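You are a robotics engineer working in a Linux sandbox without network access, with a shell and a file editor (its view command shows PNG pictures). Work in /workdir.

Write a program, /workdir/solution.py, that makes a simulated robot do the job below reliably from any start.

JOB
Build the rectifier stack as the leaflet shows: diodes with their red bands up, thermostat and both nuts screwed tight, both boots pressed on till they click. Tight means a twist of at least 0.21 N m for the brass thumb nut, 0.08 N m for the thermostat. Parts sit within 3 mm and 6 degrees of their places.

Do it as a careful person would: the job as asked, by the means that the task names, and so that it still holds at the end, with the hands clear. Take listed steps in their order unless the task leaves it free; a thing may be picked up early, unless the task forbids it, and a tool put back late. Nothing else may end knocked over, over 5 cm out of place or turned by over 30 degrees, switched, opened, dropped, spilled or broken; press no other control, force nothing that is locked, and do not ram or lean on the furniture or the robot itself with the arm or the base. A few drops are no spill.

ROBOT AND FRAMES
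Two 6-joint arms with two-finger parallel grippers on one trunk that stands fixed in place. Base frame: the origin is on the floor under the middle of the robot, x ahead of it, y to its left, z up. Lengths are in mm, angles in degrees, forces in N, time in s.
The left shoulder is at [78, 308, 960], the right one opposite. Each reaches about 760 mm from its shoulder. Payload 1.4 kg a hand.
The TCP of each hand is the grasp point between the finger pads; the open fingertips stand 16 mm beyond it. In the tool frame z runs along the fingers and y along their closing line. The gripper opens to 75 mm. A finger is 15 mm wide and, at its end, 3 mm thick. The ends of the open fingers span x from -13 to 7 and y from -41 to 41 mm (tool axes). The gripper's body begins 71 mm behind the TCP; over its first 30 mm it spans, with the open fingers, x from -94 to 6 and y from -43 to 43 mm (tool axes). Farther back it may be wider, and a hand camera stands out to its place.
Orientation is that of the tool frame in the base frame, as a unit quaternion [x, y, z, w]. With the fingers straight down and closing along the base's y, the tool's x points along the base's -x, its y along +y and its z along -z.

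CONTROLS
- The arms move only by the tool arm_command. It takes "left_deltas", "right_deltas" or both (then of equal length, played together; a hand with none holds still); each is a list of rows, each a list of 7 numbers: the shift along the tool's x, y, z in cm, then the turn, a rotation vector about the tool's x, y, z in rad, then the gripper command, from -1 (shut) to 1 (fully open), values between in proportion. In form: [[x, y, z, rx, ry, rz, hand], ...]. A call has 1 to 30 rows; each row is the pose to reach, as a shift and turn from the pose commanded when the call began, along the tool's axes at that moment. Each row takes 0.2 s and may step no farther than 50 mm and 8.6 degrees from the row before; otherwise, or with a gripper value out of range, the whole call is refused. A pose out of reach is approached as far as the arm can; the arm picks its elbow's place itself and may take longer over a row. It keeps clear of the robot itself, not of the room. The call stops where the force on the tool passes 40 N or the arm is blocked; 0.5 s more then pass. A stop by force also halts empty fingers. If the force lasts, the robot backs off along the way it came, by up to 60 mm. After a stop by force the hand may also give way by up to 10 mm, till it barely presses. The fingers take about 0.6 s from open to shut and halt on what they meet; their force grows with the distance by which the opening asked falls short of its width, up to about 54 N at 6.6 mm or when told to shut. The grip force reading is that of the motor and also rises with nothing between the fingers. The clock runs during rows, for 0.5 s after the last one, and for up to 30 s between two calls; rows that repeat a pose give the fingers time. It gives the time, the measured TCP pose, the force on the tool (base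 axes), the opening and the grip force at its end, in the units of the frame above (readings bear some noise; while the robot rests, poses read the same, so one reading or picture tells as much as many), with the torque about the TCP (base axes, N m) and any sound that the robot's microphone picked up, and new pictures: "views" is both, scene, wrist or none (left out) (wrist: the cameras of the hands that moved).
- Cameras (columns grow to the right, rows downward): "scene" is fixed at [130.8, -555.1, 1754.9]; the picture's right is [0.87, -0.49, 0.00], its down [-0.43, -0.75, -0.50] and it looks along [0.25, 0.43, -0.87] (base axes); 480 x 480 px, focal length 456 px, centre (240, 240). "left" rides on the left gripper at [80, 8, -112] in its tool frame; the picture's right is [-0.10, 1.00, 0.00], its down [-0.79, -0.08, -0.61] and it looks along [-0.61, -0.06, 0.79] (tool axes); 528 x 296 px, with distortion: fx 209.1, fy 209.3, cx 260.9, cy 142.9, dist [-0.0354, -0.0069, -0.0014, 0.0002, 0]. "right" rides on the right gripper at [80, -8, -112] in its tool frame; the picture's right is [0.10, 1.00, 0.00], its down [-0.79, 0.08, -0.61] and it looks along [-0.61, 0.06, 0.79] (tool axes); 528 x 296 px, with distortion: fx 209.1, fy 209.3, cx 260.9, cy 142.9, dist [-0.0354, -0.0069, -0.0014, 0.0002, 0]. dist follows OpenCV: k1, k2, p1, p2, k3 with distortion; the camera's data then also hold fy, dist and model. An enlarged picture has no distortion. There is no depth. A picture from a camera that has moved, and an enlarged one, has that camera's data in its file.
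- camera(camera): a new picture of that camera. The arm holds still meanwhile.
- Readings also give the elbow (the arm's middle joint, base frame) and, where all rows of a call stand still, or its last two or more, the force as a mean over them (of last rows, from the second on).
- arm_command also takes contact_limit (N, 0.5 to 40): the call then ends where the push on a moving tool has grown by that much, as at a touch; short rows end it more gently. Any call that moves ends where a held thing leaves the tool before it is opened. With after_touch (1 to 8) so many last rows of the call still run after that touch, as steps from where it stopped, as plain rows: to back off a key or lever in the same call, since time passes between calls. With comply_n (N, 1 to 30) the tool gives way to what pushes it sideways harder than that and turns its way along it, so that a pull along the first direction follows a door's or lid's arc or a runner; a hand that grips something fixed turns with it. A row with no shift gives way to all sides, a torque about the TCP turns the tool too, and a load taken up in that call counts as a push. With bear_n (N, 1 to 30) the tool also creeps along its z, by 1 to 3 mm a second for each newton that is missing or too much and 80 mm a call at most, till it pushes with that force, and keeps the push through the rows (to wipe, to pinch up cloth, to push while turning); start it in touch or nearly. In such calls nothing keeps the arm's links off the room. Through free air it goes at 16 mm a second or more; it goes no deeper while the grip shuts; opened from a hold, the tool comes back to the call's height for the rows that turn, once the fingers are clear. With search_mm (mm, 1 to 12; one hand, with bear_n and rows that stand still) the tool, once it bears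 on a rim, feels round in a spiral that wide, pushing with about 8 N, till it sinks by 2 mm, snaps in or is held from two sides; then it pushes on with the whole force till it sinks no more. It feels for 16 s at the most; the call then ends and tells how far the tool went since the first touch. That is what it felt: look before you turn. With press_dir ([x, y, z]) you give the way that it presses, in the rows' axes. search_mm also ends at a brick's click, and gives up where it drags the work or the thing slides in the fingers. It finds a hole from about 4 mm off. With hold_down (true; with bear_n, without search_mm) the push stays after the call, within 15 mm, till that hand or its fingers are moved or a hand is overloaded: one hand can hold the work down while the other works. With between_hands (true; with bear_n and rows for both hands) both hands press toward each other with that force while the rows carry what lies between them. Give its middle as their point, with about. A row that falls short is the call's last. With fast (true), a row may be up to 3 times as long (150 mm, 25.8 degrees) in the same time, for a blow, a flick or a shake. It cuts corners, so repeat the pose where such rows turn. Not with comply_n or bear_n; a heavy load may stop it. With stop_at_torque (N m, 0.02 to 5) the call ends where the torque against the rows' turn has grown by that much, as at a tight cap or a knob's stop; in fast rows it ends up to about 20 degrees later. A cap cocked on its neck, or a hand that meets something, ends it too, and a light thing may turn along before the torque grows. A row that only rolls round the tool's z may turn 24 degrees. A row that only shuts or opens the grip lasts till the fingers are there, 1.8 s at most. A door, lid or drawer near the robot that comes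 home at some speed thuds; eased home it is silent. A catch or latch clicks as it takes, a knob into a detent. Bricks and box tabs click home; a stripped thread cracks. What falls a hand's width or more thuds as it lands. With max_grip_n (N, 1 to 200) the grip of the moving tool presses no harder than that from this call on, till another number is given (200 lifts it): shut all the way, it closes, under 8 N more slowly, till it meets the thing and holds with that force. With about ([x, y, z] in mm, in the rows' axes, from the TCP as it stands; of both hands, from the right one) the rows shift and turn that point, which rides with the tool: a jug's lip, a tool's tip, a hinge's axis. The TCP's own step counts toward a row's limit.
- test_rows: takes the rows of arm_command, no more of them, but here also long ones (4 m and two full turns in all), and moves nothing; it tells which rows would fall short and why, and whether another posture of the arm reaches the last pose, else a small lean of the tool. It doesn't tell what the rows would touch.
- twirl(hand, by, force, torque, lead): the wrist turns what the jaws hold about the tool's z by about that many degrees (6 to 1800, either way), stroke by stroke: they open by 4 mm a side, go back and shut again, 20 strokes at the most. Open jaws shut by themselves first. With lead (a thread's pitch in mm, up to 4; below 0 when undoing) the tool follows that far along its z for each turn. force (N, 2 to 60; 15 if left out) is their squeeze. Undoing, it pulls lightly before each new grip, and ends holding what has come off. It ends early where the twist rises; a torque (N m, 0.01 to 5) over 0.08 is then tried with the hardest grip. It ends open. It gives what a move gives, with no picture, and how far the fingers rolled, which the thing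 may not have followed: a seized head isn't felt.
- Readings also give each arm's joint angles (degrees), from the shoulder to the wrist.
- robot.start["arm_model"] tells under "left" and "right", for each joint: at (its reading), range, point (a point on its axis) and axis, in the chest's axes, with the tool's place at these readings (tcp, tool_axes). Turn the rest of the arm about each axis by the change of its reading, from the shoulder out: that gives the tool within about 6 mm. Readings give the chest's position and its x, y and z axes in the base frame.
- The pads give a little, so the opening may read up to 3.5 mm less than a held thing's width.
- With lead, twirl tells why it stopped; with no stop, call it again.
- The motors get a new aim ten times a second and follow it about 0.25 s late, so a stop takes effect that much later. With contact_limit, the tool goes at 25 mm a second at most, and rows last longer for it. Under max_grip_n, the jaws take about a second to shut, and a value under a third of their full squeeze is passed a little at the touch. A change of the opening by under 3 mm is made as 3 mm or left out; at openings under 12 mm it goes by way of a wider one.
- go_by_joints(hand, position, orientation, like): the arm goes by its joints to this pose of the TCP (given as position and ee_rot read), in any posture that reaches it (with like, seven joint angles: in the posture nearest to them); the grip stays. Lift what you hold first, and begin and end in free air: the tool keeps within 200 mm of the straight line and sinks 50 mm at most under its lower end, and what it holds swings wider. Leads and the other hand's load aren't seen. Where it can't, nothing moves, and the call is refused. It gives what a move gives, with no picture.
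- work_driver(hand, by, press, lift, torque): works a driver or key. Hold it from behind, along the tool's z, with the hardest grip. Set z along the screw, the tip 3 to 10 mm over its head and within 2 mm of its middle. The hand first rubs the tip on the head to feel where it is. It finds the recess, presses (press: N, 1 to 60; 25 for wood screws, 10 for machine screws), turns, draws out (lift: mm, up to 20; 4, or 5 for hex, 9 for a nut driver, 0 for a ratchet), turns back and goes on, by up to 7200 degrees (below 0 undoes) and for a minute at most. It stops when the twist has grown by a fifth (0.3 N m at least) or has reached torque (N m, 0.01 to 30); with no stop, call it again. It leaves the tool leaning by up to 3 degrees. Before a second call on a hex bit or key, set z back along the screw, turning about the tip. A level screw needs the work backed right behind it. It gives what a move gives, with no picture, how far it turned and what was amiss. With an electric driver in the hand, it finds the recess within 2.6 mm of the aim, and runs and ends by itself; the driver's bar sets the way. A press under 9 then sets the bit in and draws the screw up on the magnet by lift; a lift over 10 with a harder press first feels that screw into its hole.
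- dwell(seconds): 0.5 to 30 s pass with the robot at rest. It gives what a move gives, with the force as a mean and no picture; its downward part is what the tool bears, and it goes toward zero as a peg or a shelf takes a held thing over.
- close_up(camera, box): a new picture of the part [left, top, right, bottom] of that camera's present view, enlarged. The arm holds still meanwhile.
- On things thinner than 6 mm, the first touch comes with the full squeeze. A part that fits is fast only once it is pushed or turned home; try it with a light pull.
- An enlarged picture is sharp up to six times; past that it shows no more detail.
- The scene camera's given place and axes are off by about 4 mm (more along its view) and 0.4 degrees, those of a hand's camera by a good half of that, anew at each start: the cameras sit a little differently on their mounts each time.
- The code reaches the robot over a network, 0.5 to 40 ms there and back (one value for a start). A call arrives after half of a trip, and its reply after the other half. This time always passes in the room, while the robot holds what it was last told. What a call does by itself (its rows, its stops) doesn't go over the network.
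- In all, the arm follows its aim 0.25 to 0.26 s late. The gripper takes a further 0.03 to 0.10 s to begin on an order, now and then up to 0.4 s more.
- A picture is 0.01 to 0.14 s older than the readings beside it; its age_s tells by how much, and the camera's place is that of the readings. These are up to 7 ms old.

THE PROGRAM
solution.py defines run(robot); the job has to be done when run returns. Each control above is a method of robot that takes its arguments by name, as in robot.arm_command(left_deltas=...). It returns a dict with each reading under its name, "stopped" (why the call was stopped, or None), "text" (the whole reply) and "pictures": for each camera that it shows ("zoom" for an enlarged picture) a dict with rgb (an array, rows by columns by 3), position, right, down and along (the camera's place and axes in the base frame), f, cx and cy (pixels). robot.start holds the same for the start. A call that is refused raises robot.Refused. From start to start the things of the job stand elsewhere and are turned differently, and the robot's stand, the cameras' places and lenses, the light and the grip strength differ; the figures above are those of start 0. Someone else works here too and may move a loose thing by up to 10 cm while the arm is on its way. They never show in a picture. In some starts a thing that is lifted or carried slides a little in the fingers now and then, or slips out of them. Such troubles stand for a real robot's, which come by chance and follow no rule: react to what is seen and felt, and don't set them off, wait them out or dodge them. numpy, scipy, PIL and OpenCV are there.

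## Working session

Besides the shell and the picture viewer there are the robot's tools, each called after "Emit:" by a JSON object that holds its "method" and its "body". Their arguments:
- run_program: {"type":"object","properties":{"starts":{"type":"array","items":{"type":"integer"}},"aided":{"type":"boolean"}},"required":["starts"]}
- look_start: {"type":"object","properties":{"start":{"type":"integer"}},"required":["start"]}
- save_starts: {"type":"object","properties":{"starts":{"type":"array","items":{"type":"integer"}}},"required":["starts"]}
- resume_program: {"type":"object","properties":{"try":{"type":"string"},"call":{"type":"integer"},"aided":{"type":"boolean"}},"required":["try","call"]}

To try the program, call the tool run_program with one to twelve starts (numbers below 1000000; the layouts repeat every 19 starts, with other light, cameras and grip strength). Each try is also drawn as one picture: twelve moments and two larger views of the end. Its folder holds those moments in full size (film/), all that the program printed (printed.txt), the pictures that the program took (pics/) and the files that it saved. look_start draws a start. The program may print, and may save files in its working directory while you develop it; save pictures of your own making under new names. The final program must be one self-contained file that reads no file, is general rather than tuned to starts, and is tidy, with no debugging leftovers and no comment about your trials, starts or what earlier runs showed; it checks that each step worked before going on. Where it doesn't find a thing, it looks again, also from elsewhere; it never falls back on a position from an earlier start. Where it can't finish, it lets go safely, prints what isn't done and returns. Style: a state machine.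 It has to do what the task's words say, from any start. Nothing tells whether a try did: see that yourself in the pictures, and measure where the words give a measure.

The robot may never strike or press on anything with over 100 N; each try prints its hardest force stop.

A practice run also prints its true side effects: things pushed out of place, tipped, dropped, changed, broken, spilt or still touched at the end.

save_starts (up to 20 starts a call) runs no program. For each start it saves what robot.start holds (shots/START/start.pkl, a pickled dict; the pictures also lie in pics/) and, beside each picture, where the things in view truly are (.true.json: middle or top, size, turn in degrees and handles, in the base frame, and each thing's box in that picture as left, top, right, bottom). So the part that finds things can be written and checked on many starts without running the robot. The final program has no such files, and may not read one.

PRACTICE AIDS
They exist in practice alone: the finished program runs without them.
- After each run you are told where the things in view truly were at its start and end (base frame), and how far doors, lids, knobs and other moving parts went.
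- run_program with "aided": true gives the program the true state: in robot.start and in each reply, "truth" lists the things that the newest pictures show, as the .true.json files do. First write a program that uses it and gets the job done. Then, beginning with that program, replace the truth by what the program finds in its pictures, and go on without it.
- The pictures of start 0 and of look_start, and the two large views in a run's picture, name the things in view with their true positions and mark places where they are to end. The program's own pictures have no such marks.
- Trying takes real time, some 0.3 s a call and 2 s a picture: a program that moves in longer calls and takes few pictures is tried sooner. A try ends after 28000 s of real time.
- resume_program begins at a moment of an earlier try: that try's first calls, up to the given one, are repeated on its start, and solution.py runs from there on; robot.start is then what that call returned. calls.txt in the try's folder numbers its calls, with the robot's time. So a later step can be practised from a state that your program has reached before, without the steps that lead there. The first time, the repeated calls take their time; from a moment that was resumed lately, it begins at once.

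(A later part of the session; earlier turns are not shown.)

```bash
cd /workdir/dev; cat plan.py | sed -n 330,570p; cat x12.py off.py sum.sh tr.sh ed.py
```

```text
    balls = hand_balls(arm.hand, grip.opening)
    if grip.width != 54 and kind in (LOCATOR, COOLER):
        balls = balls[balls[:, 2] < -30]
    return (kind.shape.distance(apply_all(grip.poses, balls[:, :3])) - balls[:, 3]).min(1) > 1.5


def plan_move(scene, arms, thing, goal, lift=HOVER, keep_clear=(), banned=()):
    """The first move of the cheapest way to bring a part to the goal pose, or with no goal out of the way."""
    kind = thing.kind
    options = [(arm, grip) for arm in arms for grip in GRIPS[kind]]
    owner = [(arm, grip, G) for arm, grip in options for G in grip.poses]
    extra = np.concatenate([np.where(fits_part(arm, kind, grip), grip.costs, np.inf) for arm, grip in options])
    aslant = np.array([not grip.builds or kind.radius is None and grip.width < 50 for _, grip, _ in owner])
    carries = np.array([grip.carries for _, grip, _ in owner])

    def costs(poses, rise=HOVER, putting=True, easy_lean=28):
        """Cost by pose, grasp and spin. Fingers that stand beyond the part's underside let go that much higher."""
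        frames = (np.array(poses)[:, None] @ spins(kind))[:, None]
        return np.concatenate([scene.hand_cost(arm, shifted(frames @ grip.poses[:, None], putting * grip.sink * UP),
                                               grip.opening, [thing], rise, easy_lean) for arm, grip in options], 1)

    picks = costs([thing.T], putting=False)[0] + extra[:, None]
    for g, s in np.argwhere(np.isfinite(picks)):
        tool = thing.T @ spins(kind)[s] @ owner[g][2]
        picks[g, s] += 4 * sum(d < 12 and a < 14 for d, a in (apart(tool, T) for T in banned))
    pick = picks.min(1)

    def move(g, target, purpose, cost):
        arm, grip, G = owner[g]
        return Move(arm, grip, thing.T @ spins(kind)[picks[g].argmin()] @ G, target, purpose, cost)

    best = None
    if not np.isfinite(pick).any():
        return best
    if goal is not None:
        finish = np.where(carries, costs([goal], lift, True, 20)[0].min(1) + np.where(aslant, 20, 0), np.inf)
        g = (pick + finish).argmin()
        if np.isfinite(pick[g] + finish[g]):
            best = move(g, goal, 'build', pick[g] + finish[g])
            if best.cost < 8:
                return best
    poses, prices = relay_poses(scene, thing, keep_clear)
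    relays = len(poses)
    if kind.radius is None:
        poses += drag_poses(scene, thing)
    if not poses:
        return best
    table = costs(poses).min(2)
    regrasp = np.where([grip.sink > 0 for _, grip, _ in owner], np.inf, extra)
    prices = np.r_[prices, np.ones(len(poses) - relays)] + 4
    onward = np.zeros(len(poses))
    if goal is not None:
        rest = finish
        for _ in range(3):
            onward = (table + regrasp + rest).min(1)
            rest = np.minimum(finish, np.where(carries, (table + (prices + onward)[:, None])[:relays].min(0, initial=np.inf), np.inf))
    reach = np.min([np.linalg.norm(np.array(poses)[:, :2, 3] - arm_base(arm.hand)[:2], axis=1) for arm in arms], 0)
    onward[relays:] = np.minimum(onward, reach / 5)[relays:]
    total = pick + table + (prices + onward)[:, None]
    total[:relays, ~carries] = np.inf
    p, g = np.unravel_index(total.argmin(), total.shape)
    if np.isfinite(total[p, g]) and (best is None or total[p, g] < best.cost):
        best = move(g, poses[p], 'relay' if p < relays else 'drag', total[p, g])
    return best


def plan_rake(scene, arms, thing):
    """How to draw a part nearer with a fingertip on its top, or in a hole of it; None if there is no way."""
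    if thing.kind.radius:
        spots = [np.r_[thing.middle[:2], thing.corners[:, 2].max() - 0.5]]
    else:
        spots = apply(thing.T, grid((-STUD_X, STUD_X), (0,), thing.kind.shape.boxes[0][5] - 1.5))
    targets, moves = drag_poses(scene, thing), []
    for arm in arms:
        balls = hand_balls(arm.hand, 0)
        for spot in spots:
            out = unit((spot - arm_base(arm.hand)) * (1, 1, 0))
            tools = pose(np.array([tool_rot(np.arctan2(out[1], out[0]) + turn, lean) @ rot_z(roll) for turn in (-0.25, 0, 0.25)
                                   for lean in np.radians(range(20, 76, 3)) for roll in np.radians(range(-100, 101, 10))]))
            low = apply_all(tools, balls[:, :3])[..., 2] - balls[:, 3]
            tools[:, :3, 3] = spot + 3 * out - 16 * tools[:, :3, 2] * (1, 1, 0) - low[:, balls[:, 2] > 12].min(1)[:, None] * UP
            costs = scene.hand_cost(arm, tools, 0, [thing], 25)
            costs[(thing.clearance(apply_all(tools, balls[:, :3])) - balls[:, 3])[:, balls[:, 2] < 0].min(1) < 0] = np.inf
            tool = tools[costs.argmin()]
            for target in targets:
                shift = target[:3, 3] - thing.T[:3, 3]
                if np.isfinite(costs.min()) and -unit(shift) @ out > 0.7 and np.linalg.norm(shift) < 90:
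                    cost = costs.min() + shift @ out / 10 + scene.hand_cost(arm, shifted(tool, shift)[None], 0, [thing], 25)[0] / 4
                    moves.append(Move(arm, FINGERTIP, tool, target, 'rake', cost))
    return min((move for move in moves if np.isfinite(move.cost)), key=lambda move: move.cost, default=None)


def plan_strokes(scene, arms, thing, seated, opening):
    """An arm, a grasp of a screw at its seat, and how many degrees the hand can turn either way from there."""
    grip, best = GRIPS[thing.kind][0], (np.inf, None, None, 0)
    angles = np.arange(0, 360, 5)
    for arm in arms:
        for lean in (10, 0, 20):
            G = min(grip.poses, key=lambda G: apart(G, pose(tool_rot(0, np.radians(lean))))[1])
            tools = np.array([seated @ pose(rot_z(a)) @ G for a in np.radians(angles)])
            costs = np.where(arm.model.slack(tools) > 8, scene.hand_cost(arm, tools, opening, [thing]), np.inf)
            for half in range(4, 16):
                means = np.mean([np.roll(costs, k) for k in range(-half, half + 1)], 0) + 40 / half + abs(lean - 10) / 10
                if means.min() < best[0]:
                    best = (means.min(), arm, tools[means.argmin()], 5 * half)
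    return best[1:]


def plan_press(scene, arms, thing):
    """An arm and the pose in which its shut fingertips touch the top of a part."""
    tools = np.array([thing.T @ pinch(0, 0, thing.kind.height, heading, lean) for heading in range(0, 360, 15) for lean in (0, 10, 20)])
    costs = np.array([scene.hand_cost(arm, shifted(tools, -8 * UP), 0, [thing], HOVER + 8, 8) for arm in arms])
    k, g = np.unravel_index(costs.argmin(), costs.shape)
    return (arms[k], tools[g]) if np.isfinite(costs[k, g]) else (None, None)


# ------------------------------------------------------------------ the job


def seat(x=0.0, y=0.0, z=0.0):
    return pose(None, (x, y, PLATE_Z + z))


def on_studs(kind, z):
    return [(kind, seat(side * STUD_X, 0, z)) for side in (-1, 1)]


STEPS = ([(THERMOSTAT, seat(0, PIN_Y))] + on_studs(SLEEVE, 0) + [(LOWER_BAR, seat()), (LOCATOR, seat(z=4))]
         + [(DIODE, seat(k * DIODE_PITCH, 0, 4)) for k in (0, -1, 1)] + [(UPPER_BAR, seat(z=24)), (COOLER, seat(z=28))]
         + on_studs(COLLAR, 38) + on_studs(WASHER, 46) + on_studs(NUT, 49)
         + [(BLUE_BOOT, seat(-TAB_X, POST_Y, 4)), (RED_BOOT, seat(TAB_X, POST_Y, 28))])


def entry_rise(kind, place):
    """How far above its place a part first meets what it goes over or into."""
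    if kind is THERMOSTAT:
        return 8.0
    if kind is DIODE:
        return 6.0
    if kind in (BLUE_BOOT, RED_BOOT):
        return POST_TOP - 4
    return STUD_TOP - place[2, 3]


# ---------------------------------------------------------- towing the base

TRAIL = 260.0
BASE_RIM = np.r_[grid(np.linspace(-120, 120, 17), (-70, 70), 0), grid((-120, 120), np.linspace(-55, 55, 8), 0)]


def towed(T, side, shift):
    """The poses of the base while one stud is pulled along a line and the rest trails after it."""
    stud, tail = apply(T, [(side * STUD_X, 0, 0), (side * (STUD_X - TRAIL), 0, 0)])
    count = int(np.linalg.norm(shift) / 15) + 1
    poses = []
    for _ in range(count):
        stud = stud + shift / count
        along = unit(stud - tail)
        tail = stud - TRAIL * along
        poses.append(pose(rot_z(np.arctan2(side * along[1], side * along[0])), stud - STUD_X * along))
    return poses


def far_approaches(scene, arms):
    """For each part that only a leaning hand gets at: the low balls of the hand in some grasps, and their costs."""
    found = []
    for thing in scene.loose:
        if min(reaches(thing.middle)) < 480:
            continue
        balls, costs = [], []
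        for arm in arms:
            for grip in GRIPS[thing.kind]:
                tools = (thing.T @ spins(thing.kind))[:, None] @ grip.poses[fits_part(arm, thing.kind, grip)]
                tools = tools.reshape(-1, 4, 4)
                cost = scene.hand_cost(arm, tools, grip.opening, scene.things) + (0 if grip.carries else 6)
                hand = hand_balls(arm.hand, grip.opening)
                hand = hand[(hand[:, 2] < -30) | (hand[:, 2] > 14)]
                for k in np.flatnonzero(cost < min(cost.min(initial=np.inf) + 5, 20))[::2]:
                    balls.append(np.c_[apply(tools[k], hand[:, :3]), hand[:, 3]])
                    costs.append(cost[k])
        if costs:
            keep = np.linspace(0, len(costs) - 1, min(len(costs), 40)).astype(int)
            found.append((np.array(balls)[keep], np.array(costs)[keep] - min(costs)))
    return found


def reaches(point):
    """How far a point is from each arm's axis."""
    return [np.linalg.norm((point - arm_base(hand))[:2]) for hand in SIDE]


def site_cost(T, approaches):
    """What speaks against building with the base at pose T."""
    cost = 0.0
    for x, y, weight in ((-STUD_X, 0, 1), (STUD_X, 0, 1), (0, PIN_Y, 0.5), (-TAB_X, POST_Y, 0.3), (TAB_X, POST_Y, 0.3)):
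        point = apply(T, [x, y, 0])
        near, far = sorted(reaches(point))
        cost += weight * ((max(near - 455, 0) / 20) ** 2 + (max(far - 500, 0) / 60) ** 2 + (max(250 - point[0], 0) / 15) ** 2)
    for balls, costs in approaches:
        room = (BASE.shape.distance(apply(inv(T), balls[..., :3])) - balls[..., 3]).min(1)
        cost += min((costs + 3 * ramp(room, 25, 10) + 30 * ramp(room, 10, -5)).min(), 30)
    return cost


def plan_tow(scene, arms):
    """The first pull (stud, shift) toward a better site, the poses on the whole way there, and the parts in that way."""
    base = scene.base
    approaches = far_approaches(scene, arms)
    small = [thing for thing in scene.loose if thing.kind.radius and thing.kind not in ON_RESTS]
    middles = np.array([thing.middle * (1, 1, 0) + (TABLE_Z + 20) * UP for thing in small]).reshape(-1, 3)
    sizes = np.array([np.hypot(thing.kind.radius, thing.lying * thing.kind.height / 2) for thing in small])
    gaps = BASE.shape.distance(apply(inv(base.T), middles)) - sizes
    best = (site_cost(base.T, approaches), None, [], [])
    for shift in grid(np.arange(-200, 1, 20), np.arange(-125, 126, 25), 0):
        for sides in ((1,), (-1,), (1, -1), (-1, 1)):
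            if np.linalg.norm(shift) < 30:
                continue
            way = [base.T]
            for side in sides:
                way += towed(way[-1], side, shift + apply(base.T, [side * STUD_X, 0, 0]) - apply(way[-1], [side * STUD_X, 0, 0]))
            rim = apply_all(np.array(way), BASE_RIM).reshape(-1, 3)
            moved = base.beside(rim)
            room = scene.floor_room(rim[moved > 6], small + [base])
            if (room < np.minimum(0.25 * moved[moved > 6], 14)).any():
                continue
            left = BASE.shape.distance(apply_all(np.array([inv(T) for T in way]), middles)) - sizes
            crowded = (left.min(0) < np.minimum(gaps - 4, 16)) | (left[-1] < np.minimum(gaps - 4, 28))
            cost = 1.5 * len(sides) + 2.0 * crowded.sum() + np.linalg.norm(shift) / 200
            if cost < best[0]:
                cost += site_cost(way[-1], approaches)
            if cost < best[0]:
                best = (cost, (sides[0], shift), way, [thing for thing, yes in zip(small, crowded) if yes])
    return best[1:]

def experiment(job):
    arm=job.arm; part=job.part
    while len(job.ledges)>1 : job.step(State.ALIGN); job.step(State.INSERT)
    ledge=job.ledges[0]
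    def at(x,y,h,roll=0,pitch=0,yaw=0):
        goal=job.seated@arm.hold
        return arm.toward(goal@pose(rot_z(np.radians(yaw))@rot_x(-np.radians(roll))@rot_y(np.radians(pitch)),(x,y,ledge+h))@inv(arm.hold))
    def go(poses,step): return arm.run(arm.rows([arm.aim]+poses,step))
    def rows(poses): return arm.run([arm.model.command(T) for T in poses])
    def hook(x,y,roll=8,deep=-1.0):
        go([at(x,y+2.5,4,roll)],5); arm.note_lag()
        go([at(x,y+2.5,deep+.5,roll),at(x,y-7,deep-.5,roll),at(x,y-6,deep-2,roll/2),at(x,y-3,-6,0),at(x,y,-7,0)],1.0)
    def zig(x,y,roll=9,rx=0,ry=3.5,cy=-1,yaw=0):
        go([at(x,y+2.5,4,roll)],5); arm.note_lag(); k=np.arange(60); a=2*np.pi*k/8
        h=np.interp(k,(0,44,59),(1.8,-2.6,-7)); r=np.interp(k,(0,40,56),(roll,roll,0)); f=np.interp(k,(0,50,59),(1,1,0))
        rows([at(x+f[k]*rx*np.sin(a[k]*.62),y+f[k]*(cy+ry*np.cos(a[k])),h[k],r[k],0,f[k]*yaw*np.sin(a[k]*.43)) for k in k])
    def zigx(x,y): zig(x,y,rx=2.5)
    def zigxy(x,y): zig(x,y,rx=2.5,yaw=.8)
    def zigbig(x,y): zig(x,y,12,3.5,5,-2,1.0)
    def zig5(x,y): zig(x,y,5,2.5,3.5,-1,.8)
    for f in (hook,zig,zigx,zigxy,zigbig,zig5):
        out=[]
        for x,y in ((0,0),(1.2,0),(-1.2,0),(0,1.2),(0,-1.2),(0,0),(1,1),(-1,-1),(1,-1),(-1,1)):
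            job.tries.clear(); job.hover(ledge+8); arm.anchor(); job.align(); f(x,y); h=job.height()-ledge
            goal=job.seated@arm.hold; job.look_in_hand(arm.picture(Thing(part.kind, arm.tool @ arm.hold).corners, margin=8))
            out.append('%.0f/%.0f'%(-h,ledge-rise_of(part.kind,part.T,goal)))
        print(f.__name__,*out,job.scene.base.T[:2,3].round())
# offline helpers: job=get('026_start5',335,'INSPECT')
import sys; sys.path.insert(0,"/workdir/dev"); from dv import *
os.chdir('/tmp'); sys.path.insert(0,'/workdir/dev')
exec(compile(''.join(open('/workdir/dev/%s.py'%n).read() for n in 'kin fit parts hand arm calviews find plan job trace'.split()),'sol','exec'),globals())
ROBOT=None
def get(run,call,state): return unsnap(pickle.load(open('/workdir/runs/%s/snaps.pkl'%run,'rb')),(call,state))
_C={}
def runinfo(run):
    if run not in _C:
        d='/workdir/runs/'+run; L=pickle.load(open(d+'/log.pkl','rb')); fs=sorted(glob.glob(d+'/pics/*_zoom.png'),key=lambda f:int(os.path.basename(f).split('_')[0]))
        cs=[(n,k['camera']) for n,name,k,r in L if name=='close_up']; fs=fs[-len(cs):]
        _C[run]=(dict((n,(f,h)) for (n,h),f in zip(cs,fs)),L,pickle.load(open(d+'/snaps.pkl','rb')))
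    return _C[run]
def before(run,call):
    S=runinfo(run)[2]; ks=[k for k in S if k[0]!='mat' and k[0]<call]; return unsnap(S,ks[-1])
def pic(run,call,job=None,grow=1.5):
    P,L,S=runinfo(run); f,h=P[call]; job=job or before(run,call); arm=[a for a in job.arms if a.hand==h][0]
    shot=json.load(open(f[:-4]+'.json')); shot['rgb']=cv2.imread(f)[...,::-1]
    arm.reply=[r for n,name,k,r in L if n<call and name!='close_up' and h+'_finger_gap' in r][-1]
    u,_,vt=np.linalg.svd(np.c_[shot['right'],shot['down'],shot['along']]); read=pose(u@vt,shot['position'])@inv(arm.model.mount)
    v=View(shot,arm.model.camera(read)); v.read,v.arm=read,arm; v.blocked=hand_mask(v,v.T@arm.model.fingers,arm.gap,grow); return v
def show(items,cols=2,scale=.62):
    fs=[]
    for i,(v,shape,T,*o) in enumerate(items): overlay([v],shape,T,o[0] if o else (),'/tmp/s%d.jpg'%i); fs.append('/tmp/s%d.jpg'%i)
    os.system('python3 /workdir/dev/sheet.py %d %f %s'%(cols,scale,' '.join(fs)))
#!/bin/bash
# one line per built part: the states that are out of the ordinary
for d in /workdir/runs/$1; do echo "== $(basename $d)"; python3 - $d $2 <<'P'
import sys,re
cur=[]; last=None; taps=0; part=''; allp=len(sys.argv)>2
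def flush(n):
    global cur,taps
    if taps>(2 if part.split()[-1:] in(['bar'],['locator'],['sink']) else 1): cur.append('taps%d'%taps)
    if cur: print(' ',n,part+':',*cur)
    cur=[]; taps=0
for l in open(sys.argv[1]+'/trace.txt'):
    w=l.split()
    if not w: continue
    if w[0].isdigit():
        n,st=w[0],w[1]
        if st=='CHOOSE_PART' and last=='VERIFY': flush(n)
        if w[2:]: part=' '.join(w[2:])
        if st in('SURVEY','RECOVER','FIND_BASE') and int(n)>95 or st in('TOW','RAKE') or st=='SEARCH' and last not in('DRAG','RAKE'): cur.append(n+st[:5])
        elif st=='PLAN' and last in('INSPECT','GRASP','VERIFY'): cur.append(n+last[:4]+'x')
        last=st
    elif w[0]=='.' and ('stopped' in l and 'torque' not in l or 'heard' in l and 'snap' not in l): cur.append(w[1]+w[3][:5]+':'+l[l.index('stopped' if 'stopped' in l else 'heard'):].split(':')[1][:22].strip())
    elif w[0]=='.' and len(w)>3 and w[3]=='insert': taps+=1
    elif w[0]=='move' and w[1] not in('build','rake'): cur.append(n+w[1][:3])
    elif w[0] in('TROUBLE','REFUSED','Traceback') and w[1]!='None': cur.append('!'+' '.join(w[1:])[:70])
    elif w[0]=='found' and not l.strip().endswith('[]'): cur.append(l[l.index('MISSING'):].strip())
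    elif w[0]=='CHECK':
        v=[float(x) for x in re.findall(r'-?[\d.]+',l)]
        if allp or v[0]<.45 or abs(v[5])>2 or v[6]>3: cur.append('CHECK'+' '.join(w[1:]))
    elif w[0]=='END': flush(''); print(' ',l.strip())
P
done
#!/bin/bash
# tr.sh RUNGLOB a b : trace lines between calls
awk -v a=$2 -v b=$3 '{ if ($1 ~ /^[0-9]+$/) n=$1; else if (($1=="."||$1=="~") && $2 ~ /^[0-9]+$/) n=$2; if (n>=a && n<=b) print }' /workdir/runs/$1/trace.txt | tr -s ' ' | cut -c1-${4:-150}
def sub(name,*pairs):
    p='/workdir/dev/'+name+'.py'; s=open(p).read()
    for a,b in zip(pairs[::2],pairs[1::2]):
        assert s.count(a)==1,(name,s.count(a),a[:70])
        s=s.replace(a,b)
    open(p,'w').write(s)
def between(name,a,b,new):
    p='/workdir/dev/'+name+'.py'; s=open(p).read(); assert s.count(a)==1,(name,s.count(a),a); i=s.index(a); j=s.index(b,i+1) if b else len(s)
    open(p,'w').write(s[:i]+new+s[j:])
```

```bash
cd /workdir/dev; cat find.py; cat trace.py
```

```text
# ------------------------------------------------------------ finding parts

MAP_LOW, MAP_HIGH, MAP_CELL = np.array([140.0, -860.0]), np.array([900.0, 860.0]), 4.0


def ramp(x, a, b):
    return np.clip((x - a) / (b - a), 0, 1)


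def colour_map(view, colour):
    """How well each pixel has the named colour, from 0 to 1."""
    if colour not in view.colours:
        if 'hsv' not in view.colours:
            view.colours['hsv'] = cv2.split(cv2.cvtColor(view.smooth * view.arm.balance / 255, cv2.COLOR_RGB2HSV))
        h, s, v = view.colours['hsv']

        def hue(middle, half, fade=5):
            return ramp(np.abs((h - middle + 180) % 360 - 180), half + fade, half)

        def white():
            size = int(view.f / 12) | 1
            low = v * (1 - s)
            return ramp(s, 0.34, 0.22) * ramp(cv2.morphologyEx(low, cv2.MORPH_TOPHAT, np.ones((size, size))), 0.07, 0.25)

        view.colours[colour] = {
            'green': lambda: hue(140, 25, 20) * ramp(s, 0.1, 0.25),
            'red': lambda: hue(1, 11) * ramp(s, 0.2, 0.36),
            'copper': lambda: np.maximum(hue(26, 9) * ramp(s, 0.4, 0.55), hue(42, 22) * ramp(v, 0.88, 0.96)),
            'orange': lambda: hue(25, 10) * ramp(s, 0.55, 0.68),
            'brass': lambda: hue(50, 13) * ramp(s + ramp(v, 0.85, 1) * 0.25, 0.25, 0.4),
            'blue': lambda: hue(222, 15, 10) * ramp(s, 0.35, 0.48),
            'purple': lambda: hue(273, 18, 10) * ramp(s, 0.18, 0.32),
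            'slate': lambda: hue(228, 25, 25) * ramp(s, 0.04, 0.12) * ramp(s, 0.55, 0.42),
            'grey': lambda: ramp(s, 0.24, 0.14) * ramp(v, 0.25, 0.38),
            'pale': lambda: ramp(s, 0.36, 0.22) * ramp(v, 0.15, 0.28),
            'black': lambda: ramp(v, 0.42, 0.28) * ramp(v * s, 0.12, 0.07),
            'mat': lambda: np.maximum(colour_map(view, 'green'), ramp(v, 0.62, 0.72) * ramp(s, 0.3, 0.2)),
            'white': white,
        }[colour]().astype(np.float32)
    return view.colours[colour]


class Chart:
    """A map from above of the table, or of a floor higher up, made of some views."""

    def __init__(self, views, low, high, cell, others=(), floor=TABLE_Z):
        self.views, self.low, self.cell, self.floor = views, np.asarray(low, float), cell, floor
        self.size = tuple(int(n) for n in np.ceil((np.asarray(high) - self.low) / cell))
        self.layers = {}
        coarse = (self.size[0] // 3 + 1, self.size[1] // 3 + 1)
        xs, ys = ((np.arange(n) + 0.5) * full / n * cell for n, full in zip(coarse, self.size))
        pts = np.stack([*np.meshgrid(xs + low[0], ys + low[1]), np.full(coarse[::-1], floor + 12)], -1).reshape(-1, 3)
        self.weights = []
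        for view in views:
            ray = pts - view.eye
            distance = np.linalg.norm(ray, axis=1)
            weight = (-ray[:, 2] / distance) ** 3 * (min(view.f, 400) / distance) ** 2
            for shape, T in others:
                weight[shape.hides(apply(inv(T), view.eye), apply(inv(T), pts), 3.0)] = 0
            self.weights.append(cv2.resize(weight.reshape(coarse[::-1]).astype(np.float32), self.size))

    def warp(self, view, image, z):
        K = np.array([[view.f, 0, view.centre[0]], [0, view.f, view.centre[1]], [0, 0, 1]])
        H = K @ view.T[:3, :3].T @ np.c_[(self.cell, 0, 0), (0, self.cell, 0), np.r_[self.low, self.floor + z] - view.eye]
        front = H[2, 0] * np.arange(self.size[0]) + H[2, 1] * np.arange(self.size[1])[:, None] + H[2, 2] > 30
        return cv2.warpPerspective(image, H, self.size, flags=cv2.INTER_LINEAR | cv2.WARP_INVERSE_MAP) * front

    def layer(self, colour, z):
        """The share of the views that show the colour at that height; None gives their total weight."""
        key = (colour, 4 * round(z / 4))
        if key not in self.layers:
            total = np.zeros(self.size[::-1], np.float32)
            for view, weight in zip(self.views, self.weights):
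                clear = (~view.blocked).astype(np.float32)
                total += weight * self.warp(view, clear * colour_map(view, colour) if colour else clear, key[1])
            self.layers[key] = total if colour is None else total / (self.layer(None, z) + 1e-3)
        return self.layers[key]

    def share(self, colour, marks):
        """For each cell, the mean of the colour over the marks laid out from that cell."""
        pad = int(np.abs(marks[:, :2]).max() / self.cell) + 2
        total, padded = 0, {}
        for x, y, z in marks:
            if z not in padded:
                padded[z] = np.pad(self.layer(colour, z), pad)
            i, j = pad + round(y / self.cell), pad + round(x / self.cell)
            total = total + padded[z][i:i + self.size[1], j:j + self.size[0]]
        return total / len(marks)

    def candidates(self, look, count):
        """Where on the table the look matches best: (score, pose of the look's frame)."""
        best, best_turn = np.zeros(self.size[::-1], np.float32), np.zeros(self.size[::-1])
        for turn in np.arange(look.turns) * 2 * np.pi / look.turns:
            R = rot_z(turn).T
            score = look_score(look, lambda colour, marks: self.share(colour, marks @ R), self.floor)
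            best_turn[score > best] = turn
            best = np.maximum(best, score)
        best = cv2.GaussianBlur(best, (0, 0), 0.8)
        span = int(0.8 * np.linalg.norm(look.halo[:, :2], axis=1).min() / self.cell)
        tops = np.argwhere((best >= cv2.dilate(best, np.ones((2 * span + 1,) * 2))) & (best > 0.1))
        tops = tops[np.argsort(-best[tops[:, 0], tops[:, 1]])[:count]]
        return [(best[i, j], pose(rot_z(best_turn[i, j]), np.r_[self.low + self.cell * np.array([j, i]), self.floor]))
                for i, j in tops]


def look_score(look, share, floor):
    """A look's match from 0 to 1, given a measure of each colour over marks."""
    core = sum(np.sqrt(share(colour, marks) + 1e-4) for colour, marks in look.marks) / len(look.marks)
    ground = 0.5 + 0.5 * share('green', look.halo) if floor < TABLE_Z + 25 else 0.9
    return core ** 2 * (1 - share(look.marks[0][0], look.halo)) * ground


class Thing:
    """One part and where it is taken to be."""

    def __init__(self, kind, T, quality=0.0):
        self.kind, self.T, self.quality = kind, T, quality
        self.built, self.place = False, None

    @property
    def lying(self):
        return self.T[2, 2] < 0.7

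    @property
    def middle(self):
        return apply(self.T, [0, 0, self.kind.height / 2])

    @property
    def look(self):
        return min(self.kind.looks, key=lambda look: abs(look.rest[2, 2] - self.T[2, 2]))

    @property
    def corners(self):
        return apply(self.T, np.vstack(self.kind.shape.hulls()))

    def beside(self, pts):
        """How far points are from the part as seen from above."""
        if self.kind.radius:
            size = np.hypot(self.kind.radius, self.kind.height / 2) if self.lying else self.kind.radius
            return np.linalg.norm(pts[..., :2] - self.middle[:2], axis=-1) - size
        local = apply(inv(self.T), pts * (1, 1, 0) + self.T[2, 3] * UP)
        return self.kind.shape.distance(local * (1, 1, 0) + 2 * UP)

    def clearance(self, pts):
        """How far points are from the part and from the space under it."""
        local = apply(inv(self.T), pts)
        if self.kind.radius is None:
            local[..., 2] = np.maximum(local[..., 2], 2)
        return self.kind.shape.distance(local)


def settled(kind, T):
    """The same pose with a round part's spin taken out."""
    if kind.radius is None:
        return T
    axis = T[:3, 2]
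    x = np.array([1.0, 0, 0]) if abs(axis[2]) > 0.7 else -UP
    x = unit(x - axis * (x @ axis))
    return pose(np.c_[x, np.cross(axis, x), axis], T[:3, 3])


def colour_score(views, look, T, others=()):
    """How well the views show the look's colours on a part at pose T."""
    frame = T @ inv(look.rest)

    def share(colour, marks):
        pts, values = apply(frame, marks), [0.4]
        for view in views:
            ok = view.shows(pts) & ~hidden(view, pts, others)
            values += list(view.sample(view.project(pts)[0], colour_map(view, colour))[ok])
        return np.average(values, weights=[0.5] + [1] * (len(values) - 1))

    return look_score(look, share, frame[2, 3])


def best_views(views, pts, others, count):
    """The views that show the points largest and from above."""
    def worth(view):
        ray = pts.mean(0) - view.eye
        seen = (view.shows(pts) & ~hidden(view, pts, others)).mean()
        return seen ** 2 * view.f / np.linalg.norm(ray) * np.sqrt(max(-unit(ray)[2], 0))

    ranked = sorted(((worth(view), k) for k, view in enumerate(views)), reverse=True)
    return [views[k] for w, k in ranked[:count] if w > 0.3 * ranked[0][0]]


def fit_thing(views, kind, look, frame, others, shift=5.0, turns=(0,)):
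    """Fit a part that rests near `frame` in the look's way, from each of the turns about the vertical."""
    pts = apply(frame, np.vstack([look.halo * (0.7, 0.7, 1)] + [marks for _, marks in look.marks]))
    views = best_views(views, pts, others, 4)
    if not views:
        return None
    pivot = apply(frame @ look.rest, [0, 0, kind.height / 2])
    spin = 15 if look.rest[2, 2] < 0.5 else 4
    sigma = [shift, shift, look.lift + 1, look.tilt, look.tilt, spin]
    reach = int(np.clip(1.6 * shift * views[0].f / np.linalg.norm(pivot - views[0].eye), 4, 60))
    fits = [locate(views, kind.shape, frame @ pose(rot_z(np.radians(turn))) @ look.rest, sigma, pivot, others, reach, tries=2)
            for turn in turns]
    fit = max(fits, key=lambda f: f.merit)
    T = settled(kind, fit.T)
    return Thing(kind, T, np.sqrt(max(fit.merit, 0) * colour_score(views, look, T, others)))


def overlaps(thing, others):
    inner = thing.middle + np.r_[circle(0.5 * (thing.kind.radius or 20), 0, 4), [[0, 0, 0]]]
    for other in others:
        if other.kind is WASHER_REST or thing.middle[2] > max(other.middle[2] + other.kind.height / 2, TABLE_Z + 40):
            continue
        pts = np.c_[inner[:, :2], np.full(len(inner), other.middle[2])]
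        reach = 2 if thing.kind.radius and other.kind.radius else 0.6 * max(other.kind.height, 12)
        if (other.clearance(pts) < reach).mean() > 0.5:
            return True
    return False


def find_things(views, wanted, known, low, high, floor=TABLE_Z):
    """Find the wanted parts ({kind: how many}) that rest on a floor between two corners, beside the known ones."""
    found, charts = [], {}
    tall = [(thing.kind.shape, thing.T) for thing in known if thing.kind is BASE or thing.built]
    for long_parts in (True, False):
        options = []
        for kind, count in wanted.items():
            if count == 0 or (kind.radius is None) != long_parts:
                continue
            if long_parts not in charts:
                charts[long_parts] = Chart(views, low, high, 4 if long_parts else 2.5, tall, floor)
            for look in kind.looks:
                tried = 0
                for score, frame in charts[long_parts].candidates(look, 12):
                    if score < 0.2 or tried > count + 1 or overlaps(Thing(kind, frame @ look.rest), known + found):
                        continue
                    tried += 1
                    turns = (0, 60, 120, 180, 240, 300) if look.rest[2, 2] < 0.5 else (0,)
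                    options.append(fit_thing(views, kind, look, frame, tall, turns=turns))
        for thing in sorted(filter(None, options), key=lambda thing: -thing.quality):
            have = sum(other.kind is thing.kind for other in found)
            if thing.quality > 0.42 and have < wanted[thing.kind] and not overlaps(thing, known + found):
                found.append(thing)
    return found


def levelled(T, point=(0, 0, PLATE_Z)):
    """The base's pose stood flat on the table, with one of its points kept in place as seen from above."""
    R = rot_z(np.arctan2(T[1, 0], T[0, 0]))
    return pose(R, np.r_[(apply(T, point) - R @ point)[:2], TABLE_Z])


def find_base(views, others=()):
    """The base's pose from views of the table, which may be some centimetres off; None if it doesn't show."""
    chart, best = Chart(views, MAP_LOW, MAP_HIGH, 6), (0.42, None)
    labels = (('blue', circle(8, PLATE_Z, 8, -88, -53)), ('red', circle(8, PLATE_Z, 8, 88, -53)))
    for _, frame in chart.candidates(BASE.looks[0], 3):
        for view in best_views(views, apply(frame, BASE.looks[0].halo), (), 3):
            for T in (frame, frame @ pose(rot_z(np.pi))):
                top = apply(T, [0, 0, PLATE_Z])
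                reach = 40 * view.f / np.linalg.norm(top - view.eye)
                fit = locate([view], BASE.shape, T, (25, 25, 15, 4, 4, 6), top, others, reach, (-12, -6, 0, 6, 12))
                seen = np.mean([view.sample(view.project(apply(fit.T, pts))[0], colour_map(view, colour)).mean()
                                for colour, pts in labels])
                best = max(best, (fit.merit * (0.6 + 0.4 * seen), fit.T), key=lambda entry: entry[0])
        if best[0] > 0.55:
            break
    return None if best[1] is None else levelled(best[1])


def white_balance(views, base):
    """The gains that make the base's bare top grey."""
    pts = apply(base, grid((-60, -20, 20, 60), (-25, 15, 55), PLATE_Z))
    colours = np.vstack([view.sample(view.project(pts)[0])[view.shows(pts)] for view in views])
    colours = colours[colours.max(1) < 240] + 1
    if len(colours) < 5:
        return np.ones(3, np.float32)
    return (1 / np.median(colours / colours.mean(1, keepdims=True), 0)).astype(np.float32)

import pickle, time, io, os, sys, traceback
G=globals(); OUT=open('trace.txt','w'); SNAPS={}; CALLS=[0]
def fmt(v):
    if isinstance(v,(np.ndarray,list,tuple)): return '['+' '.join(fmt(x) for x in v)+']'
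    if isinstance(v,(float,np.floating)): return ('%.2f' if abs(v)<1 else '%.1f')%v
    return str(v)
def TR(*x): OUT.write(' '.join(map(fmt,x))+'\n'); OUT.flush()
def extra(r):
    t=r['text']
    if 'chest axes' not in t: return ''
    m=' SHORT'+t[t.index('out of reach')+44:].split('\n')[0][:110] if 'out of reach' in t else ''
    t=t[t.index('chest axes'):]; return m+t[t.index(']]')+2:].replace('\n','|').strip('|')[:200]
class Logged:
    def __init__(s,r): s._r=r; s.start=r.start; s.Refused=r.Refused; s.log=[]
    def __getattr__(s,n):
        f=getattr(s._r,n)
        def g(**k):
            try: r=f(**k)
            except s.Refused as e: TR('   REFUSED',n,str(e)[:200]); raise
            CALLS[0]+=1; s.log.append((CALLS[0],n,k,{a:b for a,b in r.items() if a!='pictures'})); return r
        return g
NAMED={id(v):k for k,v in list(G.items()) if isinstance(v,(Kind,Grip)) or isinstance(v,type) and v.__module__==Kind.__module__}
for _k,_gs in GRIPS.items():
    for _i,_g in enumerate(_gs): NAMED[id(_g)]='GRIPS[%s][%d]'%(NAMED[id(_k)],_i)
class PK(pickle.Pickler):
    def persistent_id(s,o): return 'ROBOT' if isinstance(o,Logged) else NAMED.get(id(o))
class UPK(pickle.Unpickler):
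    def persistent_load(s,n): return eval(n,G)
def snap(job):
    b=io.BytesIO(); v,job.views=job.views,[]; m=job.scene.open_mat
    if m is not None: job.scene.open_mat=SNAPS.setdefault(('mat',id(m)),m) is m and id(m)
    keep=[(a,a.reply,a.lens) for a in job.arms]
    for a in job.arms: a.reply={k:x for k,x in a.reply.items() if k!='pictures'}; a.lens=dict(a.lens,rgb=None)
    PK(b).dump(job); job.views=v; job.scene.open_mat=m
    for a,r,l in keep: a.reply,a.lens=r,l
    return b.getvalue()
def unsnap(S,key):
    job=UPK(io.BytesIO(S[key])).load()
    if job.scene.open_mat is not None: job.scene.open_mat=S[('mat',job.scene.open_mat)]
    for a in job.arms: a.lens['rgb']=np.zeros((296,528,3),'u1')
    return job
def short(T): return T[:3,3].round().astype(int).tolist()
def lean_of(T): return int(np.degrees(np.arccos(-np.clip(T[2,2],-1,1)))*np.sign(-T[2,0]))
_step=Job.step
def step(job,state):
    SNAPS[(CALLS[0],state.name)]=snap(job); t=time.process_time()
    TR(CALLS[0],state.name,job.part.kind.name if job.part and state.name not in('SURVEY','CHOOSE_PART','TOW','SITE_BASE') else '')
    nxt=_step(job,state); m=job.move
    if state is State.PLAN and nxt is State.INSPECT: TR('   move',m.purpose,m.arm.hand,'lean',lean_of(m.tool),'w',m.grip.width,'cost',m.cost,'from',short(job.part.T),'r',int(reaches(job.part.middle)[m.arm.hand=='right']),'lying'*bool(job.part.lying),'to',short(m.target))
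    if state is State.SURVEY: TR('   found',' '.join('%s%s%.2f'%(t.kind.name.replace(' ','')[:6],short(t.T)[:2],t.quality) for t in job.scene.things).replace(', ',','),'MISSING',[k.name for k in LOOSE_KINDS if len(job.scene.of(k))<k.count])
    if state is State.SITE_BASE: TR('   base',short(job.scene.base.T),np.degrees(np.arctan2(*job.scene.base.T[1::-1,0])),job.pull)
    if state is State.VERIFY and hasattr(job,'check'): TR('   CHECK',*job.check); del job.check
    if state is State.SEARCH and job.part: TR('   at',short(job.part.T),'lying'*bool(job.part.lying),job.part.quality)
    if nxt in(State.RECOVER,State.FINISH): TR('   TROUBLE',job.trouble)
    if time.process_time()-t>8: TR('   cpu',time.process_time()-t)
    return nxt
Job.step=step
_play=Arm.play
def play(a,commands,openings=None,**o):
    st=_play(a,commands,openings,**o); fr=sys._getframe(1); chain=[]
    while fr and fr.f_code.co_name!='step': chain.append(fr.f_code.co_name); fr=fr.f_back
    e=extra(a.reply)
    if e or not {'swing','follow_route'}&set(chain):
        TR('   .',CALLS[0],a.hand[0],[c for c in chain if c not in('run','line','play','sink')][0],'z',a.tool[2,3],'lag',a.read()[:3,3]-commands[-1][:3,3],np.degrees(rotvec(a.read()[:3,:3]@commands[-1][:3,:3].T)).round(1).tolist(),'F',a.force.round().astype(int),'tq',a.torque[2],'gap',a.gap,e)
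    return st
Arm.play=play
_anchor=Arm.anchor
def anchor(a):
    d=a.adrift; c=a.commanded; _anchor(a)
    if d: TR('   . anchor',CALLS[0],'was',a.commanded[:3,3]-c[:3,3],'now',a.read()[:3,3]-a.commanded[:3,3],extra(a.reply))
Arm.anchor=anchor
_locate=locate
def overlay(views,shape,T,others,name):
    ims=[]
    for v in views[:2]:
        k=2; im=cv2.resize(v.rgb,None,fx=k,fy=k,interpolation=cv2.INTER_CUBIC)
        for u,w in (visible_edges(v,shape,T,others)[1]+.5)*k-.5: cv2.circle(im,(int(u*16),int(w*16)),20,(255,255,0),-1,cv2.LINE_AA,4)
        ims.append(im)
    cv2.imwrite(name,np.hstack(ims)[...,::-1],[cv2.IMWRITE_JPEG_QUALITY,80])
def locate(views,shape,guess,sigma,pivot=None,others=(),*a,**k):
    f=_locate(views,shape,guess,sigma,pivot,others,*a,**k); fr=sys._getframe(1); who=fr.f_code.co_name
    if who=='<genexpr>': who=fr.f_back.f_code.co_name
    if who not in('<listcomp>','fit_thing','find_base'):
        p=guess[:3,3] if pivot is None else pivot
        key=(CALLS[0],who); best=BEST.get(key,-9); BEST[key]=max(best,f.merit)
        if f.merit>best:
            TR('   ~',CALLS[0],who,'%.2f/%.2f n%d'%(f.merit,f.share,f.count),'d',apply(f.T@inv(guess),p)-p,'r',np.degrees(rotvec(f.T[:3,:3]@guess[:3,:3].T)))
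            if who!='calibrate': overlay(views,shape,f.T,others,'o%04d_%s.jpg'%key)
    return f
BEST={}
def run(robot):
    global ROBOT
    ROBOT=robot=Logged(robot); t0=time.process_time()
    try:
        if RESUME:
            S=pickle.load(open('/workdir/runs/%s/snaps.pkl'%RESUME[0],'rb')); job=unsnap(S,RESUME[1:]); CALLS[0]=RESUME[1]
            for a in job.arms:
                old=a.read(); a.reply=robot.start if a.hand+'_position' in robot.start else a.reply
                TR('resume',a.hand,*apart(old,a.read()))
            if 'experiment' in G: experiment(job)
            else: job.run(State[RESUME[2]])
        else: Job(robot).run()
    except Exception: TR(traceback.format_exc()); print(traceback.format_exc()[-600:])
    finally:
        pickle.dump(SNAPS,open('snaps.pkl','wb')); pickle.dump(robot.log,open('log.pkl','wb')); TR('END',CALLS[0],'cpu',time.process_time()-t0)
```

```bash
cd /workdir/dev; ./sum.sh '033*' | cut -c1-260; ls /workdir/runs | tail -12; cat hand.py | sed -n 1,210p | grep -n "def \|^class " 
```

```text
== 033_start77
  161 thermostat: 90TOW 102INSPx 102rel
  214 sleeve: 191GRASx
  305 lower bar: taps14
  350 locator: taps5
  465 upper bar: taps9
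  526 upper heat sink: 465rel taps6
  569 collar: taps3
   washer: 571INSPx CHECK0.16 0.30 [1.4 -0.59 -1.6] -1.6 0.42 588SEARC 593SURVE MISSING [washer] 635INSPx CHECK0.17 0.35 [1.4 -0.57 -1.5] -1.5 0.52 652SEARC 659RAKE 674INSPx 678RAKE 693INSPx 695RAKE 708SEARC 713SURVE MISSING [washer] 753SURVE MISSING [washer] 
  END 875 cpu 189.3
== 033_start79
  187 thermostat: 91rel 106rel 121TOW 137SEARC
  223 sleeve: taps6
  454 locator: 275rel 277SEARC 282SURVE 322rel 325INSPx 325dra 337rel 339SEARC 344rel 346INSPx 346rel taps15
  609 upper bar: taps16
  1105 upper heat sink: 609dra 623rel 639INSPx 639rel 652rel !the upper heat sink does not go on 811RECOV 825SEARC !the upper heat sink does not go on 968RECOV taps73
  1159 collar: 1126INSPx 1127RAKE 1140INSPx
  1179 washer: 1161INSPx
  1199 washer: 1181INSPx
  1259 nut: CHECK0.55 0.85 [-0.38 0.08 6.9] -2.1 0.47
  1366 blue boot: CHECK0.63 0.37 [2.1 -0.37 1.9] -2.1 0.51
   red boot: !the upper heat sink does not go on
  END 1398 cpu 289.1
== 033_start83
  192 thermostat: 91rel 105rel 119TOW taps7
   lower bar: 238rel !a part slipped out of the fingers 265RECOV 268SEARC 275INSPx 275SURVE 316SURVE 359INSPx 364GRASx 366INSPx 366SURVE 410INSPx 415GRASx 421GRASx 427GRASx 433GRASx 439GRASx 445GRASx 451GRASx 457GRASx 463GRASx 469GRASx 475GRASx 481GRASx 487GRA
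  END 496 cpu 431.6
== 033_start84
  196 thermostat: 89rel 103rel 117TOW 127TOW 137rel
  293 lower bar: taps6
  349 locator: 293rel taps5
  525 upper bar: taps22
   upper heat sink: 525rel !the lower heat sink is not where it was 570RECOV 580INSPx 580rel !the upper heat sink does not go on 726RECOV !the upper heat sink does not go on 864RECOV !the upper heat sink does not go on 1002RECOV !the upper heat sink does not g
  END 1701 cpu 279.4
029_start62
031_start62
032_start1
032_start2
032_start3
032_start7
033_start77
033_start79
033_start83
033_start84
034_start77
035_start77
8:def camera_mount(hand):
16:def hand_hulls(gap):
28:def hand_balls(hand, gap):
43:def body_room(read, opening):
51:def hand_mask(view, tool, gap, grow):
64:class ArmModel:
75:    def __init__(self, hand):
81:    def loads(self, q):
89:    def bend(self, q):
92:    def foot(self):
95:    def lens(self):
98:    def camera(self, read):
103:    def tool(self, read):
106:    def flange(self, tool):
110:    def command(self, tool):
115:    def nodded(self, tool, degrees):
120:    def slack(self, tool, opening=FULL_GAP):
129:    def sensitivity(self, read, point):
135:        def turns(axis, origin):
144:class Calibration:
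149:    def __init__(self, models, base):
155:    def top(self):
158:    def slope(self, hand, read):
166:    def doubt(self, hand, read):
171:    def gain(self, hand, read, noise):
175:    def add(self, hand, view, fit):
180:    def improve(self):
198:def finger_shape(gap):
```

```bash
cd /workdir/dev; ./tr.sh '033*77' 540 660 170 | grep -v "rise\|grip " | head -90
```

```text
 . 540 l lower z 836.7 lag [1.1 -0.03 0.65] [0.20 0.20 -0.10] F [0 0 2] tq 0.01 gap 26.9 
 . 541 l lower z 829.8 lag [1.3 0.64 0.99] [0.20 0.20 -0.10] F [0 0 0] tq 0.00 gap 26.9 
543 VERIFY collar
 ~ 545 look_at_base 0.87/0.87 n124 d [0.97 0.97 -0.12] r [0.04 -0.03 0.12]
 ~ 545 verify 0.82/0.83 n70 d [0.23 -0.21 -0.34] r [0.06 0.02 0.00]
 CHECK 0.82 0.84 [-0.31 0.05 -0.34] -0.34 0.06
545 CHOOSE_PART 
545 PLAN collar
 move build right lean 24 w 28 cost 1.7 from [575 -17 730] r 587 to [252 176 813]
545 INSPECT collar
 ~ 548 look_at 0.72/0.73 n135 d [4.0 0.74 -1.1] r [0.18 -0.11 -0.04]
548 GRASP collar
 . 549 r grasp z 750.1 lag [3.3 -4.2 -2.5] [-0.40 0.10 -0.40] F [4 2 -1] tq -0.03 gap 39.8 
 . 550 r grasp z 746.2 lag [4.1 -3.8 -1.9] [-0.10 -0.20 -0.10] F [-8 -5 1] tq -0.01 gap 39.8 
552 CARRY collar
 ~ 553 look_in_hand 0.66/0.66 n102 d [1.1 0.03 -0.07] r [0.12 0.04 -0.05]
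554 ALIGN collar
 ~ 556 look_at_base 0.79/0.79 n60 d [-0.94 -0.04 0.27] r [-0.17 0.14 0.01]
 ~ 556 look_in_hand 0.70/0.70 n95 d [0.15 -0.01 -0.09] r [0.02 0.18 -0.01]
556 INSERT collar
 . 557 r hover z 859.1 lag [5.2 -3.6 -4.2] [-0.30 -0.20 -0.20] F [-4 -8 -2] tq -0.05 gap 26.5 
 . 558 r insert z 856.2 lag [4.8 -3.0 0.24] [-0.20 -0.40 -0.20] F [3 4 8] tq 0.02 gap 26.5 
 . 559 r hover z 860.1 lag [4.1 -2.4 -3.9] [-0.10 -0.30 -0.10] F [-2 -5 0] tq 0.03 gap 26.5 
 . 560 r insert z 856.1 lag [4.7 -2.7 -0.09] [0.00 -0.30 -0.20] F [-2 -3 5] tq -0.01 gap 26.5 
 . 561 r hover z 859.5 lag [4.2 -3.4 -4.7] [-0.20 -0.20 -0.10] F [-1 -2 -2] tq 0.00 gap 26.5 
 . 562 r insert z 853.2 lag [4.3 -3.7 -4.2] [-0.30 -0.20 -0.10] F [2 3 2] tq 0.03 gap 26.5 
562 LOWER collar
 . 563 r lower z 845.7 lag [3.5 -3.2 -4.5] [-0.30 -0.20 -0.10] F [3 5 0] tq 0.00 gap 26.5 
 . 564 r lower z 839.3 lag [3.9 -3.1 -3.5] [-0.40 -0.20 -0.20] F [0 0 1] tq 0.00 gap 26.5 
 . 565 r lower z 833.1 lag [3.6 -2.5 -2.3] [-0.40 -0.10 -0.20] F [1 0 1] tq -0.01 gap 26.5 
567 VERIFY collar
 ~ 569 look_at_base 0.78/0.78 n90 d [0.70 -0.27 0.62] r [-0.26 -0.04 0.06]
 ~ 569 verify 0.81/0.81 n69 d [0.55 0.05 0.29] r [-0.16 -0.08 0.00]
 CHECK 0.81 0.84 [-0.43 -0.35 0.29] 0.29 0.18
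569 CHOOSE_PART 
569 PLAN washer
 move build right lean 19 w 24 cost 1.0 from [473 -329 740] r 413 to [413 68 821]
569 INSPECT washer
 ~ 571 look_at 0.88/0.89 n108 d [2.8 1.6 -1.3] r [-0.00 -0.56 0.18]
571 PLAN washer
 move build right lean 15 w 24 cost 2.7 from [475 -328 739] r 416 to [413 68 821]
571 INSPECT washer
 ~ 573 look_at 0.72/0.74 n60 d [-0.20 -3.6 -0.97] r [-0.25 -0.36 0.17]
573 GRASP washer
 . 574 r grasp z 758.5 lag [3.5 -3.9 0.92] [-0.20 -0.00 -0.40] F [0 1 2] tq 0.02 gap 36.6 
 . 575 r grasp z 752.0 lag [3.0 -3.9 -0.17] [-0.20 0.10 -0.50] F [0 2 1] tq 0.00 gap 36.6 
577 CARRY washer
 ~ 578 look_in_hand 0.80/0.82 n102 d [-0.31 0.08 -2.4] r [0.19 0.85 -0.04]
579 ALIGN washer
 ~ 581 look_at_base 0.78/0.78 n74 d [0.29 -0.45 0.39] r [-0.18 -0.04 -0.08]
 ~ 581 look_in_hand 0.88/0.88 n94 d [-0.25 -0.02 0.47] r [-0.03 -0.05 0.01]
581 INSERT washer
 . 582 r hover z 853.1 lag [3.0 -3.2 -4.1] [-0.10 -0.20 -0.20] F [1 2 1] tq -0.01 gap 22.6 
 . 583 r insert z 849.2 lag [4.2 -3.7 -0.68] [-0.00 -0.40 -0.20] F [3 3 4] tq 0.01 gap 22.6 
583 LOWER washer
 . 584 r lower z 847.4 lag [3.8 -3.5 3.6] [-0.00 -0.50 -0.20] F [3 2 10] tq 0.01 gap 22.6 
586 VERIFY washer
 ~ 588 look_at_base 0.81/0.81 n97 d [-0.82 0.54 0.19] r [-0.15 -0.06 0.22]
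 ~ 588 verify 0.16/0.21 n74 d [-0.83 1.3 -1.6] r [-0.17 -0.38 0.00]
 ~ 588 verify 0.17/0.18 n81 d [-0.44 -1.4 -0.37] r [0.61 1.6 0.00]
 ~ 588 verify 0.21/0.25 n121 d [-3.6 -0.02 -3.1] r [-4.7 -0.51 -0.00]
 CHECK 0.16 0.30 [1.4 -0.59 -1.6] -1.6 0.42
588 SEARCH washer
593 SURVEY 
 ~ 633 look_at_base 0.76/0.77 n298 d [0.73 -1.0 0.90] r [0.07 -0.09 -0.31]
 found lowerh[332,120]0.00 locato[332,120]0.84 upperb[332,120]0.80 upperh[332,120]0.65 lowerb[332,120]0.65 collar[413,66]0.83 diode[288,150]0.81 diode[332,120]0.80 diode[
 cpu 12.6
633 SITE_BASE 
 base [332 120 730] 146.1 None
633 CHOOSE_PART 
633 PLAN washer
 move build right lean 14 w 24 cost 0.77 from [523 -319 742] r 463 to [413 66 821]
633 INSPECT washer
 ~ 635 look_at 0.71/0.74 n114 d [2.7 0.38 -2.7] r [0.44 -0.24 -1.2]
635 PLAN washer
 move build right lean 14 w 24 cost 2.7 from [526 -319 739] r 466 to [413 66 821]
635 INSPECT washer
 ~ 637 look_at 0.75/0.76 n106 d [0.02 -2.0 0.25] r [-0.64 -0.96 -1.5]
637 GRASP washer
 . 638 r grasp z 758.4 lag [3.1 -4.2 -0.58] [-0.30 -0.50 -0.20] F [0 0 1] tq 0.00 gap 36.0 
 . 639 r grasp z 752.8 lag [4.4 -4.0 -1.1] [-0.00 -0.20 -0.20] F [-6 0 2] tq 0.04 gap 36.0 
641 CARRY washer
 ~ 642 look_in_hand 0.82/0.83 n102 d [0.15 0.15 -1.4] r [1.1 1.3 -0.25]
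643 ALIGN washer
 ~ 645 look_at_base 0.78/0.78 n95 d [0.80 0.15 0.60] r [-0.13 0.08 -0.10]
 ~ 645 look_in_hand 0.87/0.87 n92 d [-0.23 -0.01 0.52] r [0.15 -0.17 -0.04]
645 INSERT washer
 . 646 r hover z 852.1 lag [4.9 -3.7 -5.1] [-0.40 -0.20 -0.40] F [6 6 0] tq -0.01 gap 22.6 
 . 647 r insert z 850.0 lag [5.0 -3.8 -0.56] [-0.30 -0.60 -0.30] F [5 4 5] tq 0.04 gap 22.6 
647 LOWER washer
```

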